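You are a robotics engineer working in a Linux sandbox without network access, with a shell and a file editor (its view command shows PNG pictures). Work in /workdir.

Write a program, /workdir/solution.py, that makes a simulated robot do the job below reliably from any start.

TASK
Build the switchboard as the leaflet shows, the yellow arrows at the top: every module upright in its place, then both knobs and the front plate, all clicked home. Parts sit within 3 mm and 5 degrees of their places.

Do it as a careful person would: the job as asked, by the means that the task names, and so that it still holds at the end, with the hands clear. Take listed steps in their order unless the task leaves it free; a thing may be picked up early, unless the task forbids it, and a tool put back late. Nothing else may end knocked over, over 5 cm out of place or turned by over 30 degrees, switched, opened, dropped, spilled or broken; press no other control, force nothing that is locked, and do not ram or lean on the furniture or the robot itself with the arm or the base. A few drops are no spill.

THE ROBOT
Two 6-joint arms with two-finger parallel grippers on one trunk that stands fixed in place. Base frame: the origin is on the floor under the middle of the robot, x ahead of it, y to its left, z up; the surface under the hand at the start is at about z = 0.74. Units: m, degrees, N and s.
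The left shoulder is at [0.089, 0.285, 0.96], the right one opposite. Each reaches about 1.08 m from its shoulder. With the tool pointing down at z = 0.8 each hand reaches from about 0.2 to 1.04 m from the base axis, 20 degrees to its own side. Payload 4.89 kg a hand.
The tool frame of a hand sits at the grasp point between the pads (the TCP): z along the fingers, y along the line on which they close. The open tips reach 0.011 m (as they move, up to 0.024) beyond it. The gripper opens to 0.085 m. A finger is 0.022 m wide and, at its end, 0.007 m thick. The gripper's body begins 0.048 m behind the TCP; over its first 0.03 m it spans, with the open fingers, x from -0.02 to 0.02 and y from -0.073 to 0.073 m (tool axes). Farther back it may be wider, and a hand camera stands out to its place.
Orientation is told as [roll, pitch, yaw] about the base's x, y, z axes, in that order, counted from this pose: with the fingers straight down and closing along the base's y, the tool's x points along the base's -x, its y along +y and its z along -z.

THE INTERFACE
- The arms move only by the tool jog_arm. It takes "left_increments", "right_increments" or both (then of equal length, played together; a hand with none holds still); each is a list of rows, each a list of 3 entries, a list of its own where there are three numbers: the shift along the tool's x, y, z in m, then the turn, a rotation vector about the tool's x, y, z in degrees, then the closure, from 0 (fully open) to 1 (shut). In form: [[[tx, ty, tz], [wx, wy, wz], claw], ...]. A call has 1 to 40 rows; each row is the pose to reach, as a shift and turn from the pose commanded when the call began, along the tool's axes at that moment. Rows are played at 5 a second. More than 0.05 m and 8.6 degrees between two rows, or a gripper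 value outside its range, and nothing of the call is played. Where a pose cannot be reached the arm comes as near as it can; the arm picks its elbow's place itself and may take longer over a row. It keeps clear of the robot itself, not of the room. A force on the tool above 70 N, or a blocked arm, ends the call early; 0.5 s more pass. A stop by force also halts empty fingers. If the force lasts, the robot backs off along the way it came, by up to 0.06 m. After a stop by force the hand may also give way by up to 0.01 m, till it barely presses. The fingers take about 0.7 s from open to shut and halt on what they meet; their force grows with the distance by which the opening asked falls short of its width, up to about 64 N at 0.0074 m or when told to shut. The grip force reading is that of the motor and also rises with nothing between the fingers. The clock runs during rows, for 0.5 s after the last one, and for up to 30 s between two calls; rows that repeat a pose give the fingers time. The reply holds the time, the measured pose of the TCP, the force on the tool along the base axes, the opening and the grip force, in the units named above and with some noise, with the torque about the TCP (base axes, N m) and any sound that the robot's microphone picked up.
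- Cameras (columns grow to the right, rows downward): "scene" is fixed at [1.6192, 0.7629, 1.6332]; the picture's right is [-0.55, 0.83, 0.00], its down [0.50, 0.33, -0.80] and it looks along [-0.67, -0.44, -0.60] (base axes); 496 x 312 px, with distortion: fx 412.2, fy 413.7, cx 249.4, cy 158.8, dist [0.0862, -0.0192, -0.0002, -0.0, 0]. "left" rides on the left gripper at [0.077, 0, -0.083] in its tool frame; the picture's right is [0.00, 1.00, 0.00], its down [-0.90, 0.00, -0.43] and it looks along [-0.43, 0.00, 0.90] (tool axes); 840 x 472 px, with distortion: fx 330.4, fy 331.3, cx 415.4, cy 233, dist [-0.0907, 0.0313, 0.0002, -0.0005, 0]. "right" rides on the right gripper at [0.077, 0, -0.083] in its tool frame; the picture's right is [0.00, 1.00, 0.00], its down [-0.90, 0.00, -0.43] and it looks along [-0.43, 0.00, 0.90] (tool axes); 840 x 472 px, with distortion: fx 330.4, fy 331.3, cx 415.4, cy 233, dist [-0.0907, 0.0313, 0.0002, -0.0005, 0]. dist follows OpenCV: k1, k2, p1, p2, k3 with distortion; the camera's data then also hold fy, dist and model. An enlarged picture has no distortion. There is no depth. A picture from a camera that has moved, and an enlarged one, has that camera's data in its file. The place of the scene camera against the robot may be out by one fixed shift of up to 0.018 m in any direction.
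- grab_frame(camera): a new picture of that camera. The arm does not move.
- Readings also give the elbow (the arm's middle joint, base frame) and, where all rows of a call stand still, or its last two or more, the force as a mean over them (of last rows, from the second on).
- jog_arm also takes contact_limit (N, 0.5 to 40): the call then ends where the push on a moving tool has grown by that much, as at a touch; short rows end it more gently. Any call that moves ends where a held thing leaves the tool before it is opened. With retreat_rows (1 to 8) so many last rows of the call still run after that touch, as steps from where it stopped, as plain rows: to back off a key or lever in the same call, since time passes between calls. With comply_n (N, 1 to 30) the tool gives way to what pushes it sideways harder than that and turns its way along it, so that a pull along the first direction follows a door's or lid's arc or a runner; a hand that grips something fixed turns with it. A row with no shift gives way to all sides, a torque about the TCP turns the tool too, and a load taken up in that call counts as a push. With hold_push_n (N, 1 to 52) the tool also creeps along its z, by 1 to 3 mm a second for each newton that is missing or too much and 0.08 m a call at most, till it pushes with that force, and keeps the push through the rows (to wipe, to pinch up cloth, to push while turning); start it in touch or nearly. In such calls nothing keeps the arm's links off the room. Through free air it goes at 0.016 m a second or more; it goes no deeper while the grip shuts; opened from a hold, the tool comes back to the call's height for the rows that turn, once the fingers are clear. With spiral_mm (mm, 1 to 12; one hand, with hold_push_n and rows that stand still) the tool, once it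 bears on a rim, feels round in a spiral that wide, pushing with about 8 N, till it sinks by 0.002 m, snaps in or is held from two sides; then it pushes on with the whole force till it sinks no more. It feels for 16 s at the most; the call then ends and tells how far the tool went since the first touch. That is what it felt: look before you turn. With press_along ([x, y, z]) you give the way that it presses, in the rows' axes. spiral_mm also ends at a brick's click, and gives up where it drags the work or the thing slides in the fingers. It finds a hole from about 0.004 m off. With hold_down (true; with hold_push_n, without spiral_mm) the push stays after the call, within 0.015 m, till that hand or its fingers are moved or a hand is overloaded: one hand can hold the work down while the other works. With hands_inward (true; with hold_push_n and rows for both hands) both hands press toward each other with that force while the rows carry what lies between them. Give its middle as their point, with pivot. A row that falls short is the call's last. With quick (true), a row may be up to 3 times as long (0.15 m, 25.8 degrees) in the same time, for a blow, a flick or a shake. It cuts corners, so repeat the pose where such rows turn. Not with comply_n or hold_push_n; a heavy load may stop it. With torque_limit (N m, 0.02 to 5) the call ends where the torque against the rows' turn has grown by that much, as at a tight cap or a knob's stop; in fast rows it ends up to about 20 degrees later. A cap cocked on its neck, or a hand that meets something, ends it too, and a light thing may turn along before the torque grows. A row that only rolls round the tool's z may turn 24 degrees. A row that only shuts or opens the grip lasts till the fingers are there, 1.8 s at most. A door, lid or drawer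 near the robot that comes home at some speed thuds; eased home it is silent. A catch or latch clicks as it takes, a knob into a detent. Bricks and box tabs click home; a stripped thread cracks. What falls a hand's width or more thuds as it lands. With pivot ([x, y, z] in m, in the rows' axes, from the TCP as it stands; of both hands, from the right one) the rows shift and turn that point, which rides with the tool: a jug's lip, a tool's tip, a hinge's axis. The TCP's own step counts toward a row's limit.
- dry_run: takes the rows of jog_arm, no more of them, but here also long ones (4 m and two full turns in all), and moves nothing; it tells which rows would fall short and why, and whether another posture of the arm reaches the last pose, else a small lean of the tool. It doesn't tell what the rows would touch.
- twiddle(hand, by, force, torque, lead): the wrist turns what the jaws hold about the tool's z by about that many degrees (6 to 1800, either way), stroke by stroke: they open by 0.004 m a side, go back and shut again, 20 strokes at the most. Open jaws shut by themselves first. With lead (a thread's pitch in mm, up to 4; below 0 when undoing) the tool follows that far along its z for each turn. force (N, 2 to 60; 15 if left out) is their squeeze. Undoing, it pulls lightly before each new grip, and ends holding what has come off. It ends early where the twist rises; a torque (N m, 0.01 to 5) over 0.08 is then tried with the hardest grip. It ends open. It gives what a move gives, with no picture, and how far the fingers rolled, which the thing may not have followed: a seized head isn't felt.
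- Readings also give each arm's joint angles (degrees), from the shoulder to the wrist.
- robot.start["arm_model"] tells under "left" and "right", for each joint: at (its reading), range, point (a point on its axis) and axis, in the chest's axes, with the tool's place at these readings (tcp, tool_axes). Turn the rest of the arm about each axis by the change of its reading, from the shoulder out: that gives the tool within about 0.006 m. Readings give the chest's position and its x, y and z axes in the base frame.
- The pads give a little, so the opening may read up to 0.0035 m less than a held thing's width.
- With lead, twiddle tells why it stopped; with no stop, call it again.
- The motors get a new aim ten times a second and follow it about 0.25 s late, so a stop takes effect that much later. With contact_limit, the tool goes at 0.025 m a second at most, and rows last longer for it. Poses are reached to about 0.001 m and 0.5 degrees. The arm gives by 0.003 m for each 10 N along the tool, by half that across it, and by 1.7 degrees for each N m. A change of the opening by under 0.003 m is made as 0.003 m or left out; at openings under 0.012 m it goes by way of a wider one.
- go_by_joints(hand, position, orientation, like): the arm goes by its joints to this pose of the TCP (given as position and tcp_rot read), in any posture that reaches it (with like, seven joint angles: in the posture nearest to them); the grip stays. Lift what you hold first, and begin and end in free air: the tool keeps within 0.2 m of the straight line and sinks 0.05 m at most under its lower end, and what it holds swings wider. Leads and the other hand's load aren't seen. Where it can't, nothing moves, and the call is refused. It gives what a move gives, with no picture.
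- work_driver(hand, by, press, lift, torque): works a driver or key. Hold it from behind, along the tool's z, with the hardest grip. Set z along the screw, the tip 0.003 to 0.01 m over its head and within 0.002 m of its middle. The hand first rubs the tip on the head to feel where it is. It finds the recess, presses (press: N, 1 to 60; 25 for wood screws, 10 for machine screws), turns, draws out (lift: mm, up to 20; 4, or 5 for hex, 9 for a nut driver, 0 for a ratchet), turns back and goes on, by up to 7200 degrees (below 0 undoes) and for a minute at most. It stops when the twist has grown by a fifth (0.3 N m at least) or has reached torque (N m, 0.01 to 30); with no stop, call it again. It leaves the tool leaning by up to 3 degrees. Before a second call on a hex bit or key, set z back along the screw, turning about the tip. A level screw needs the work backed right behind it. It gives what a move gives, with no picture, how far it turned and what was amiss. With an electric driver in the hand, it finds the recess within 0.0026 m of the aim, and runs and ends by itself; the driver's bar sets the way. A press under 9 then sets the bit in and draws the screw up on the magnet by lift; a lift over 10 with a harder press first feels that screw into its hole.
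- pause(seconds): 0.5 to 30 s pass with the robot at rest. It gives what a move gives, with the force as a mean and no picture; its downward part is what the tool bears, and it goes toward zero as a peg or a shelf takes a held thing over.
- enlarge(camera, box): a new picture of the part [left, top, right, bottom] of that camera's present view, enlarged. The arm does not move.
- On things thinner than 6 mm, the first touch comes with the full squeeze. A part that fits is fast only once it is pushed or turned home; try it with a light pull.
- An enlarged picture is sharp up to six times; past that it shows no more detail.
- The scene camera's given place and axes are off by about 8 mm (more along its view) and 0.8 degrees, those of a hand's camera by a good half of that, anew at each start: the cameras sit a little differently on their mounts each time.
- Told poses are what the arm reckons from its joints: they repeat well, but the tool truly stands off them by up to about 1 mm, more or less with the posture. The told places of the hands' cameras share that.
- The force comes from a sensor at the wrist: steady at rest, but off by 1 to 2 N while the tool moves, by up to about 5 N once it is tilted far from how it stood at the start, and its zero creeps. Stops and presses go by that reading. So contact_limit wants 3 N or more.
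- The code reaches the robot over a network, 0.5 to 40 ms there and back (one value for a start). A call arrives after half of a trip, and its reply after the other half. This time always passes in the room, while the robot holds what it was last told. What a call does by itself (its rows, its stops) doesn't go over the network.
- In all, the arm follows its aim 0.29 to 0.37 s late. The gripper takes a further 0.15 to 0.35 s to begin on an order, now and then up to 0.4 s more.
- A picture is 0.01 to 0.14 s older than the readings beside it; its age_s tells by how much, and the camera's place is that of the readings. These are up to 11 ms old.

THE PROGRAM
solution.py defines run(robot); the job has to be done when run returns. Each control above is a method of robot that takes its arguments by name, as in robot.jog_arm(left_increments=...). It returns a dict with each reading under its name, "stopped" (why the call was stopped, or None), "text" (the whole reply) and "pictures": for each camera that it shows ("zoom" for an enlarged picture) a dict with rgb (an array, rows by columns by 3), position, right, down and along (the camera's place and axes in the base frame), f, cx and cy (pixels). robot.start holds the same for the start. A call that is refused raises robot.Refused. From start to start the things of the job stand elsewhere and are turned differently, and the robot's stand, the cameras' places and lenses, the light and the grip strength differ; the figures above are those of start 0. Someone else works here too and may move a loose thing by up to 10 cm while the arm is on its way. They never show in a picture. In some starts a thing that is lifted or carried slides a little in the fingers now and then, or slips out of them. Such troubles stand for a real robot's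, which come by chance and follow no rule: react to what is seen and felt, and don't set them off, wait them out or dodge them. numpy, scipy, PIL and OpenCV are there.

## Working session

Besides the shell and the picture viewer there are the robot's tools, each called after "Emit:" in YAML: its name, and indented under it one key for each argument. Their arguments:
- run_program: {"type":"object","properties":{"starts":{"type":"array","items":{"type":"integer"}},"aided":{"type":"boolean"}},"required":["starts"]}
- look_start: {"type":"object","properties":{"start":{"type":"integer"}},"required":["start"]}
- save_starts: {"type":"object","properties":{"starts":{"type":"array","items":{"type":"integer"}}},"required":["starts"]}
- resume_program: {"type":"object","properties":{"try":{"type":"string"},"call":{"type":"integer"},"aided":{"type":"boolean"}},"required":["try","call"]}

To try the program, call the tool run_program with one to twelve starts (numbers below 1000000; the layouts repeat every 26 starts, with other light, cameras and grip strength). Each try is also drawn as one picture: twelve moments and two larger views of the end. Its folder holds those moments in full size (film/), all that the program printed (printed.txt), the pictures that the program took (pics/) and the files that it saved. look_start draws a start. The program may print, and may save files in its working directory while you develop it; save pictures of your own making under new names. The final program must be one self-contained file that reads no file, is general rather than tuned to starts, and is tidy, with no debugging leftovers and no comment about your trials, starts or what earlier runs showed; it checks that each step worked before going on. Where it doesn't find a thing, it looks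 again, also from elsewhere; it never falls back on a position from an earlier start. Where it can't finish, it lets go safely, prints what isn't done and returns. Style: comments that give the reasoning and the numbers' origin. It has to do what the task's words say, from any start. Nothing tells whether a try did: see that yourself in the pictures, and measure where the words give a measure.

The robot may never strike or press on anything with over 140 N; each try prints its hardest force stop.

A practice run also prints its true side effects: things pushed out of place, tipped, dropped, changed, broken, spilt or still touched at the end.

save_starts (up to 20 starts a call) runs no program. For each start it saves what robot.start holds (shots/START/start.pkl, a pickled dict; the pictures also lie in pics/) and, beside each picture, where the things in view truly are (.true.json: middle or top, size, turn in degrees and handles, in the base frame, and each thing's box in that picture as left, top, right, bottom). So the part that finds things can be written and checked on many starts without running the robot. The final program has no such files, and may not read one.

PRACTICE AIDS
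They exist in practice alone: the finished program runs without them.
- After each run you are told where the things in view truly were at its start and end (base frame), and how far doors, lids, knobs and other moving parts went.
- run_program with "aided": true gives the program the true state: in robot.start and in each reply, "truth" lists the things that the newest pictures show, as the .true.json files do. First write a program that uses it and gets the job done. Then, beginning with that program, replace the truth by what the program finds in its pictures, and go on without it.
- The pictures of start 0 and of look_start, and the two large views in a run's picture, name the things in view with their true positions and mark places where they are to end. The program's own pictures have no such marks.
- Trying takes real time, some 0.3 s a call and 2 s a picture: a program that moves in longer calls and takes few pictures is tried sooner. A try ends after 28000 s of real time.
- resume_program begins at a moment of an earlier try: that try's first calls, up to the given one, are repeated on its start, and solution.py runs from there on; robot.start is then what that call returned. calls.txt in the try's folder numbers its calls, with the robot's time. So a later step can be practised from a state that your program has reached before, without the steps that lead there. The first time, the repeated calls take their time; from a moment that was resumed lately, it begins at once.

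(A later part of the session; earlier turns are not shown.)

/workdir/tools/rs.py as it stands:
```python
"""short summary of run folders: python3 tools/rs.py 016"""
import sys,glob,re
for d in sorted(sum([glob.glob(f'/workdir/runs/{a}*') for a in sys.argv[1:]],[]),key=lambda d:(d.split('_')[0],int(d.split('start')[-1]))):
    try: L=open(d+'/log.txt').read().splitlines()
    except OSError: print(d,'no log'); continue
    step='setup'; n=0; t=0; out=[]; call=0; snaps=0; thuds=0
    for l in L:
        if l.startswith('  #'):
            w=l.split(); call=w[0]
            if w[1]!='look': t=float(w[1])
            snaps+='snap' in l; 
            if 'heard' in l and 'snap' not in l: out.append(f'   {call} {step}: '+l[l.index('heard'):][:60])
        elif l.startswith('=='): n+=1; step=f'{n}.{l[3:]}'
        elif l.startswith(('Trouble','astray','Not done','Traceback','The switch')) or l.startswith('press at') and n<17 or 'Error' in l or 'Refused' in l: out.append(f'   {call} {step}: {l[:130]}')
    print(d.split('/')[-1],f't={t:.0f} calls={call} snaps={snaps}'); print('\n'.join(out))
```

Emit:
run_program:
  starts: [19,20,21,22,23,24,25,15]

```text
start 19: the program ran to its end; ended at 752 s after 409 calls; force stops 0; side effects: none; picture: runs/018_start19/film.png
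truly, at the start (base frame, m): switchboard box middle [0.845, 0.045, 0.763], turned -85.0 degrees; two-way switch middle [0.546, 0.219, 0.751], turned 132.0 degrees; light switch middle [0.618, 0.223, 0.758], turned 149.0 degrees; light switch middle [0.488, 0.133, 0.758], turned -167.0 degrees; light switch middle [0.633, 0.059, 0.758], turned -174.0 degrees; bell push middle [0.304, 0.214, 0.751], turned 22.0 degrees; two-way switch middle [0.429, 0.228, 0.758], turned -175.0 degrees; fan regulator middle [0.441, 0.32, 0.762], turned -140.0 degrees; light switch middle [0.549, 0.064, 0.758], turned 137.0 degrees; light switch middle [0.629, 0.318, 0.758], turned 161.0 degrees; light dimmer middle [0.438, -0.018, 0.762], turned 81.0 degrees; five-pin insert middle [0.81, 0.321, 0.756], turned -123.0 degrees; power switch middle [0.48, 0.232, 0.758], turned 175.0 degrees; phone charger insert middle [0.618, 0.125, 0.75], turned 154.0 degrees; five-pin insert middle [0.439, 0.058, 0.756], turned -128.0 degrees; white fan knob middle [0.885, 0.248, 0.748], turned 51.0 degrees
truly, at the end (base frame, m): switchboard box middle [0.817, 0.06, 0.763], turned -85.0 degrees; two-way switch middle [0.888, 0.009, 0.783], turned -85.0 degrees; light switch middle [0.816, 0.071, 0.783], turned -85.0 degrees; light switch middle [0.884, 0.054, 0.783], turned -85.0 degrees; light switch middle [0.88, 0.099, 0.783], turned -85.0 degrees; bell push middle [0.886, 0.032, 0.783], turned -85.0 degrees; two-way switch middle [0.878, 0.122, 0.783], turned -85.0 degrees; fan regulator middle [0.813, 0.105, 0.787], turned -85.0 degrees; light switch middle [0.882, 0.077, 0.783], turned -85.0 degrees; light switch middle [0.818, 0.049, 0.783], turned -85.0 degrees; light dimmer middle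 [0.821, 0.015, 0.787], turned -85.0 degrees; five-pin insert middle [0.755, 0.01, 0.781], turned -85.0 degrees; power switch middle [0.75, 0.066, 0.783], turned -85.0 degrees; phone charger insert middle [0.752, 0.043, 0.781], turned -85.0 degrees; five-pin insert middle [0.748, 0.099, 0.781], turned -85.0 degrees; white fan knob middle [0.813, 0.105, 0.806], turned 58.0 degrees

start 20: the program ran to its end; ended at 704 s after 382 calls; force stops 0; side effects: none; picture: runs/018_start20/film.png
truly, at the start (base frame, m): switchboard box middle [0.843, 0.093, 0.763], turned 77.0 degrees; two-way switch middle [0.547, 0.215, 0.758], turned 150.0 degrees; light switch middle [0.64, 0.256, 0.758], turned -168.0 degrees; light switch middle [0.533, 0.086, 0.758], turned -156.0 degrees; light switch middle [0.673, 0.053, 0.758], turned 180.0 degrees; bell push middle [0.7, 0.318, 0.751], turned -57.0 degrees; two-way switch middle [0.391, 0.159, 0.758], turned 169.0 degrees; fan regulator middle [0.799, 0.328, 0.762], turned 19.0 degrees; light switch middle [0.6, -0.044, 0.758], turned 165.0 degrees; light switch middle [0.536, 0.281, 0.751], turned -88.0 degrees; light dimmer middle [0.901, 0.25, 0.762], turned -60.0 degrees; five-pin insert middle [0.327, 0.247, 0.756], turned -82.0 degrees; power switch middle [0.489, 0.196, 0.758], turned 173.0 degrees; phone charger insert middle [0.44, 0.053, 0.75], turned -1.0 degrees; five-pin insert middle [0.66, 0.187, 0.756], turned -70.0 degrees; white fan knob middle [1.001, 0.342, 0.748], turned -16.0 degrees
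truly, at the end (base frame, m): switchboard box middle [0.82, 0.106, 0.763], turned 77.0 degrees; two-way switch middle [0.743, 0.066, 0.783], turned 77.0 degrees; light switch middle [0.817, 0.095, 0.783], turned 77.0 degrees; light switch middle [0.748, 0.088, 0.783], turned 77.0 degrees; light switch middle [0.758, 0.132, 0.783], turned 76.0 degrees; bell push middle [0.763, 0.154, 0.783], turned 77.0 degrees; two-way switch middle [0.768, 0.176, 0.783], turned 77.0 degrees; fan regulator middle [0.81, 0.062, 0.787], turned 77.0 degrees; light switch middle [0.753, 0.11, 0.783], turned 76.0 degrees; light switch middle [0.822, 0.117, 0.783], turned 77.0 degrees; light dimmer middle [0.83, 0.15, 0.787], turned 77.0 degrees; five-pin insert middle [0.874, 0.047, 0.781], turned 77.0 degrees; power switch middle [0.882, 0.08, 0.783], turned 77.0 degrees; phone charger insert middle [0.887, 0.102, 0.781], turned 77.0 degrees; five-pin insert middle [0.894, 0.134, 0.781], turned 77.0 degrees; white fan knob middle [0.81, 0.062, 0.806], turned -29.0 degrees

start 21: the program ran to its end; ended at 1572 s after 707 calls; force stops 0; side effects: sb plate on the floor; picture: runs/018_start21/film.png
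truly, at the start (base frame, m): switchboard box middle [0.886, 0.282, 0.763], turned -137.0 degrees; two-way switch middle [0.814, 0.124, 0.758], turned -129.0 degrees; light switch middle [0.689, 0.249, 0.751], turned 124.0 degrees; light switch middle [0.635, 0.069, 0.751], turned 45.0 degrees; light switch middle [0.88, 0.046, 0.758], turned -158.0 degrees; bell push middle [0.62, 0.208, 0.751], turned 172.0 degrees; two-way switch middle [0.562, -0.025, 0.751], turned 11.0 degrees; fan regulator middle [0.727, 0.188, 0.762], turned 12.0 degrees; light switch middle [0.807, 0.038, 0.758], turned -119.0 degrees; light switch middle [0.657, 0.114, 0.758], turned -129.0 degrees; light dimmer middle [0.952, 0.114, 0.762], turned -6.0 degrees; five-pin insert middle [0.759, 0.093, 0.756], turned 143.0 degrees; power switch middle [0.545, 0.108, 0.758], turned -150.0 degrees; phone charger insert middle [0.727, 0.347, 0.75], turned 60.0 degrees; five-pin insert middle [0.484, 0.068, 0.756], turned -77.0 degrees; white fan knob middle [0.893, 0.491, 0.748], turned -127.0 degrees
truly, at the end (base frame, m): switchboard box middle [0.898, 0.282, 0.763], turned -137.0 degrees; two-way switch middle [0.985, 0.272, 0.783], turned -137.0 degrees; light switch middle [0.89, 0.275, 0.783], turned -137.0 degrees; light switch middle [0.907, 0.29, 0.783], turned -137.0 degrees; light switch middle [0.935, 0.226, 0.783], turned -137.0 degrees; bell push middle [0.918, 0.211, 0.783], turned -137.0 degrees; two-way switch middle [0.902, 0.196, 0.783], turned -137.0 degrees; fan regulator middle [0.932, 0.313, 0.787], turned -137.0 degrees; light switch middle [0.968, 0.257, 0.783], turned -137.0 degrees; light switch middle [0.951, 0.241, 0.783], turned -137.0 degrees; light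 dimmer middle [0.865, 0.252, 0.787], turned -137.0 degrees; five-pin insert middle [0.821, 0.3, 0.781], turned -137.0 degrees; power switch middle [0.862, 0.338, 0.783], turned -137.0 degrees; phone charger insert middle [0.845, 0.323, 0.781], turned -137.0 degrees; five-pin insert middle [0.887, 0.361, 0.781], turned -137.0 degrees; white fan knob middle [0.932, 0.313, 0.806], turned -117.0 degrees

start 22: the program ran to its end; ended at 755 s after 429 calls; force stops 0; side effects: none; picture: runs/018_start22/film.png
truly, at the start (base frame, m): switchboard box middle [0.852, 0.049, 0.763], turned -80.0 degrees; two-way switch middle [0.678, 0.165, 0.758], turned 173.0 degrees; light switch middle [0.584, 0.248, 0.758], turned 157.0 degrees; light switch middle [0.571, 0.146, 0.751], turned -37.0 degrees; light switch middle [0.673, 0.058, 0.751], turned -46.0 degrees; bell push middle [0.324, 0.312, 0.751], turned 120.0 degrees; two-way switch middle [0.459, 0.09, 0.758], turned -178.0 degrees; fan regulator middle [0.536, -0.07, 0.762], turned 144.0 degrees; light switch middle [0.587, 0.071, 0.758], turned 144.0 degrees; light switch middle [0.491, 0.333, 0.758], turned -174.0 degrees; light dimmer middle [0.579, 0.318, 0.762], turned 102.0 degrees; five-pin insert middle [0.619, -0.034, 0.756], turned -60.0 degrees; power switch middle [0.424, 0.267, 0.758], turned -168.0 degrees; phone charger insert middle [0.761, 0.295, 0.75], turned -71.0 degrees; five-pin insert middle [0.33, 0.176, 0.756], turned -112.0 degrees; white fan knob middle [1.0, 0.304, 0.748], turned -168.0 degrees
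truly, at the end (base frame, m): switchboard box middle [0.838, 0.138, 0.763], turned -81.0 degrees; two-way switch middle [0.894, 0.204, 0.783], turned -81.0 degrees; light switch middle [0.905, 0.137, 0.783], turned -81.0 degrees; light switch middle [0.836, 0.149, 0.783], turned -80.0 degrees; light switch middle [0.84, 0.126, 0.783], turned -80.0 degrees; bell push middle [0.909, 0.115, 0.783], turned -81.0 degrees; two-way switch middle [0.913, 0.093, 0.783], turned -81.0 degrees; fan regulator middle [0.831, 0.182, 0.787], turned -81.0 degrees; light switch middle [0.901, 0.159, 0.783], turned -80.0 degrees; light switch middle [0.898, 0.182, 0.783], turned -81.0 degrees; light dimmer middle [0.846, 0.093, 0.787], turned -81.0 degrees; five-pin insert middle [0.78, 0.082, 0.781], turned -81.0 degrees; power switch middle [0.771, 0.138, 0.783], turned -81.0 degrees; phone charger insert middle [0.775, 0.116, 0.781], turned -81.0 degrees; five-pin insert middle [0.766, 0.171, 0.781], turned -81.0 degrees; white fan knob middle [0.831, 0.182, 0.806], turned -163.0 degrees

start 23: the program ran to its end; ended at 804 s after 460 calls; force stops 0; side effects: none; picture: runs/018_start23/film.png
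truly, at the start (base frame, m): switchboard box middle [0.831, 0.123, 0.763], turned -97.0 degrees; two-way switch middle [0.571, 0.229, 0.751], turned 16.0 degrees; light switch middle [0.645, 0.317, 0.758], turned -161.0 degrees; light switch middle [0.504, 0.129, 0.758], turned -158.0 degrees; light switch middle [0.586, 0.118, 0.758], turned 152.0 degrees; bell push middle [0.284, 0.293, 0.751], turned -149.0 degrees; two-way switch middle [0.505, 0.022, 0.751], turned 44.0 degrees; fan regulator middle [0.655, 0.139, 0.762], turned -34.0 degrees; light switch middle [0.673, 0.062, 0.758], turned 148.0 degrees; light switch middle [0.495, 0.277, 0.758], turned -169.0 degrees; light dimmer middle [0.755, 0.316, 0.762], turned 60.0 degrees; five-pin insert middle [0.845, 0.294, 0.756], turned -143.0 degrees; power switch middle [0.409, 0.221, 0.751], turned -104.0 degrees; phone charger insert middle [0.644, 0.214, 0.75], turned 17.0 degrees; five-pin insert middle [0.609, -0.036, 0.756], turned -171.0 degrees; white fan knob middle [0.93, 0.334, 0.748], turned 89.0 degrees
truly, at the end (base frame, m): switchboard box middle [0.847, 0.123, 0.763], turned -97.0 degrees; two-way switch middle [0.919, 0.171, 0.783], turned -97.0 degrees; light switch middle [0.845, 0.112, 0.783], turned -97.0 degrees; light switch middle [0.848, 0.134, 0.783], turned -97.0 degrees; light switch middle [0.916, 0.149, 0.783], turned -97.0 degrees; bell push middle [0.908, 0.082, 0.783], turned -97.0 degrees; two-way switch middle [0.905, 0.059, 0.783], turned -97.0 degrees; fan regulator middle [0.852, 0.168, 0.787], turned -97.0 degrees; light switch middle [0.913, 0.126, 0.783], turned -97.0 degrees; light switch middle [0.911, 0.104, 0.783], turned -97.0 degrees; light dimmer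 middle [0.841, 0.079, 0.787], turned -97.0 degrees; five-pin insert middle [0.787, 0.176, 0.781], turned -97.0 degrees; power switch middle [0.782, 0.142, 0.783], turned -97.0 degrees; phone charger insert middle [0.78, 0.12, 0.781], turned -97.0 degrees; five-pin insert middle [0.776, 0.087, 0.781], turned -97.0 degrees; white fan knob middle [0.852, 0.168, 0.806], turned 83.0 degrees

start 24: the program ran to its end; ended at 772 s after 426 calls; force stops 0; side effects: none; picture: runs/018_start24/film.png
truly, at the start (base frame, m): switchboard box middle [0.833, 0.082, 0.763], turned 87.0 degrees; two-way switch middle [0.579, 0.233, 0.758], turned -157.0 degrees; light switch middle [0.72, 0.242, 0.758], turned 163.0 degrees; light switch middle [0.518, 0.075, 0.758], turned 154.0 degrees; light switch middle [0.69, 0.002, 0.758], turned -166.0 degrees; bell push middle [0.386, 0.281, 0.751], turned -67.0 degrees; two-way switch middle [0.434, 0.148, 0.758], turned -152.0 degrees; fan regulator middle [0.641, 0.219, 0.762], turned 4.0 degrees; light switch middle [0.667, 0.082, 0.758], turned 135.0 degrees; light switch middle [0.501, 0.3, 0.758], turned 162.0 degrees; light dimmer middle [0.353, 0.124, 0.762], turned 170.0 degrees; five-pin insert middle [0.59, 0.332, 0.756], turned 88.0 degrees; power switch middle [0.503, 0.211, 0.758], turned 177.0 degrees; phone charger insert middle [0.834, 0.244, 0.75], turned 51.0 degrees; five-pin insert middle [0.347, 0.209, 0.756], turned 66.0 degrees; white fan knob middle [0.947, 0.299, 0.748], turned 126.0 degrees
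truly, at the end (base frame, m): switchboard box middle [0.805, 0.066, 0.763], turned 87.0 degrees; two-way switch middle [0.742, 0.126, 0.783], turned 87.0 degrees; light switch middle [0.804, 0.055, 0.783], turned 87.0 degrees; light switch middle [0.806, 0.077, 0.783], turned 87.0 degrees; light switch middle [0.738, 0.059, 0.783], turned 87.0 degrees; bell push middle [0.741, 0.104, 0.783], turned 87.0 degrees; two-way switch middle [0.736, 0.014, 0.783], turned 87.0 degrees; fan regulator middle [0.802, 0.021, 0.787], turned 87.0 degrees; light switch middle [0.74, 0.081, 0.783], turned 87.0 degrees; light switch middle [0.737, 0.036, 0.783], turned 87.0 degrees; light dimmer middle [0.808, 0.111, 0.787], turned 87.0 degrees; five-pin insert middle [0.868, 0.017, 0.781], turned 87.0 degrees; power switch middle [0.87, 0.051, 0.783], turned 87.0 degrees; phone charger insert middle [0.872, 0.074, 0.781], turned 86.0 degrees; five-pin insert middle [0.874, 0.107, 0.781], turned 87.0 degrees; white fan knob middle [0.802, 0.021, 0.806], turned 123.0 degrees

start 25: the program ran to its end; ended at 1599 s after 706 calls; force stops 0; side effects: none; picture: runs/018_start25/film.png
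truly, at the start (base frame, m): switchboard box middle [0.834, 0.258, 0.763], turned 95.0 degrees; two-way switch middle [0.624, 0.157, 0.758], turned -177.0 degrees; light switch middle [0.617, 0.249, 0.758], turned 164.0 degrees; light switch middle [0.538, 0.128, 0.751], turned -8.0 degrees; light switch middle [0.699, 0.117, 0.758], turned 158.0 degrees; bell push middle [0.516, -0.092, 0.751], turned -111.0 degrees; two-way switch middle [0.413, 0.0, 0.758], turned 154.0 degrees; fan regulator middle [0.875, 0.056, 0.762], turned 139.0 degrees; light switch middle [0.634, 0.085, 0.758], turned -161.0 degrees; light switch middle [0.453, 0.156, 0.758], turned 164.0 degrees; light dimmer middle [0.495, 0.23, 0.762], turned 171.0 degrees; five-pin insert middle [0.78, 0.082, 0.756], turned 92.0 degrees; power switch middle [0.402, 0.225, 0.758], turned 165.0 degrees; phone charger insert middle [0.691, -0.018, 0.75], turned 145.0 degrees; five-pin insert middle [0.789, -0.008, 0.756], turned 89.0 degrees; white fan knob middle [1.008, 0.333, 0.748], turned -145.0 degrees
truly, at the end (base frame, m): switchboard box middle [0.85, 0.259, 0.763], turned 95.0 degrees; two-way switch middle [0.779, 0.31, 0.783], turned 95.0 degrees; light switch middle [0.851, 0.248, 0.783], turned 94.0 degrees; light switch middle [0.849, 0.27, 0.783], turned 95.0 degrees; light switch middle [0.787, 0.22, 0.783], turned 95.0 degrees; bell push middle [0.781, 0.287, 0.783], turned 95.0 degrees; two-way switch middle [0.789, 0.198, 0.783], turned 94.0 degrees; fan regulator middle [0.854, 0.214, 0.787], turned 95.0 degrees; light switch middle [0.783, 0.265, 0.783], turned 95.0 degrees; light switch middle [0.785, 0.243, 0.783], turned 95.0 degrees; light dimmer middle [0.846, 0.304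, 0.787], turned 95.0 degrees; five-pin insert middle [0.919, 0.22, 0.781], turned 95.0 degrees; power switch middle [0.916, 0.253, 0.783], turned 95.0 degrees; phone charger insert middle [0.915, 0.276, 0.781], turned 95.0 degrees; five-pin insert middle [0.912, 0.309, 0.781], turned 95.0 degrees; white fan knob middle [0.854, 0.214, 0.806], turned -174.0 degrees

start 15: the program ran to its end; ended at 506 s after 286 calls; force stops 0; side effects: none; picture: runs/018_start15/film.png
truly, at the start (base frame, m): switchboard box middle [0.861, 0.139, 0.763], turned 96.0 degrees; two-way switch middle [0.58, 0.264, 0.758], turned -176.0 degrees; light switch middle [0.616, 0.173, 0.758], turned 158.0 degrees; light switch middle [0.522, 0.115, 0.751], turned 152.0 degrees; light switch middle [0.668, 0.041, 0.751], turned 93.0 degrees; bell push middle [0.298, 0.217, 0.751], turned 24.0 degrees; two-way switch middle [0.514, 0.037, 0.758], turned 170.0 degrees; fan regulator middle [0.311, 0.32, 0.762], turned 100.0 degrees; light switch middle [0.602, 0.074, 0.758], turned 135.0 degrees; light switch middle [0.536, 0.186, 0.758], turned 172.0 degrees; light dimmer middle [0.778, -0.027, 0.762], turned -57.0 degrees; five-pin insert middle [0.439, 0.321, 0.756], turned 157.0 degrees; power switch middle [0.446, 0.225, 0.751], turned -149.0 degrees; phone charger insert middle [0.861, 0.313, 0.75], turned -88.0 degrees; five-pin insert middle [0.323, 0.104, 0.756], turned 145.0 degrees; white fan knob middle [0.938, 0.275, 0.748], turned -57.0 degrees
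truly, at the end (base frame, m): switchboard box middle [0.866, 0.139, 0.763], turned 96.0 degrees; two-way switch middle [0.806, 0.076, 0.783], turned 96.0 degrees; light switch middle [0.799, 0.143, 0.783], turned 96.0 degrees; light switch middle [0.557, 0.077, 0.751], turned 155.0 degrees; light switch middle [0.668, 0.041, 0.751], turned 93.0 degrees; bell push middle [0.797, 0.166, 0.783], turned 96.0 degrees; two-way switch middle [0.795, 0.188, 0.783], turned 96.0 degrees; fan regulator middle [0.871, 0.094, 0.787], turned 96.0 degrees; light switch middle [0.802, 0.121, 0.783], turned 96.0 degrees; light switch middle [0.804, 0.098, 0.783], turned 95.0 degrees; light dimmer middle [0.778, -0.027, 0.762], turned -57.0 degrees; five-pin insert middle [0.439, 0.321, 0.756], turned 157.0 degrees; power switch middle [0.446, 0.225, 0.751], turned -149.0 degrees; phone charger insert middle [0.861, 0.313, 0.75], turned -88.0 degrees; five-pin insert middle [0.323, 0.104, 0.756], turned 145.0 degrees; white fan knob middle [0.938, 0.275, 0.748], turned -57.0 degrees
```

```bash
cd /workdir && ls && python3 tools/rs.py 018 | grep -v astray | cut -c1-150
```

```text
core.py
data
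log.txt
pics
runs
shots
solution.py
src
src_017
src_old
start0
tools
view
018_start15 t=506 calls=#286 snaps=7
   #178 8.light switch: Trouble: the light switch isn't where it was
   #191 8.light switch: Trouble: the fingers didn't close on the light switch
   #199 8.light switch: Trouble: the light switch isn't where it was
   #207 8.light switch: Trouble: the light switch isn't where it was
   #229 8.light switch: Trouble: the light switch isn't where it was
   #237 8.light switch: Trouble: the light switch isn't where it was
   #245 8.light switch: Trouble: the light switch isn't where it was
   #253 8.light switch: Trouble: the light switch isn't where it was
   #275 8.light switch: Trouble: the light switch isn't where it was
   #283 8.light switch: Trouble: the light switch isn't where it was
   #283 8.light switch: Not done: light switch, light switch, dimmer, five-pin insert, power switch, charger, five-pin insert, white knob, black knob,
018_start19 t=752 calls=#409 snaps=17
   #406 17.front plate: The switchboard is built.
018_start20 t=704 calls=#382 snaps=17
   #379 17.front plate: The switchboard is built.
018_start21 t=1572 calls=#707 snaps=16
   #151 7.fan regulator: Trouble: stopped in row 2 (left hand): the held thing left the tool; the commanded pose is now the measured one
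   #360 17.front plate: Trouble: stopped in row 13 (left hand): the held thing left the tool; the commanded pose is now the measured one
   #361 17.front plate: heard: thud
   #362 17.front plate: heard: thud
   #400 17.front plate: Trouble: no front plate is to be seen
   #438 17.front plate: Trouble: no front plate is to be seen
   #476 17.front plate: Trouble: no front plate is to be seen
   #514 17.front plate: Trouble: no front plate is to be seen
   #552 17.front plate: Trouble: no front plate is to be seen
   #590 17.front plate: Trouble: no front plate is to be seen
   #628 17.front plate: Trouble: no front plate is to be seen
   #666 17.front plate: Trouble: no front plate is to be seen
   #704 17.front plate: Trouble: no front plate is to be seen
   #704 17.front plate: Not done: front plate
018_start22 t=755 calls=#429 snaps=17
   #39 1.two-way switch: Trouble: the box isn't where it was
   #426 17.front plate: The switchboard is built.
018_start23 t=804 calls=#460 snaps=17
   #103 5.bell push: Trouble: no bell push is to be seen
   #207 8.light switch: Trouble: the fingers didn't close on the light switch
   #249 10.dimmer: Trouble: stopped in row 2 (left hand): the held thing left the tool; the commanded pose is now the measured one
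   #457 17.front plate: The switchboard is built.
018_start24 t=772 calls=#426 snaps=17
   #39 1.two-way switch: Trouble: the box isn't where it was
   #423 17.front plate: The switchboard is built.
018_start25 t=1599 calls=#706 snaps=16
   #359 17.front plate: Trouble: stopped in row 12 (left hand): the held thing left the tool; the commanded pose is now the measured one
   #399 17.front plate: Trouble: no front plate is to be seen
   #437 17.front plate: Trouble: no front plate is to be seen
   #475 17.front plate: Trouble: no front plate is to be seen
   #513 17.front plate: Trouble: no front plate is to be seen
   #551 17.front plate: Trouble: no front plate is to be seen
   #589 17.front plate: Trouble: no front plate is to be seen
   #627 17.front plate: Trouble: no front plate is to be seen
   #665 17.front plate: Trouble: no front plate is to be seen
   #703 17.front plate: Trouble: no front plate is to be seen
   #703 17.front plate: Not done: front plate
```

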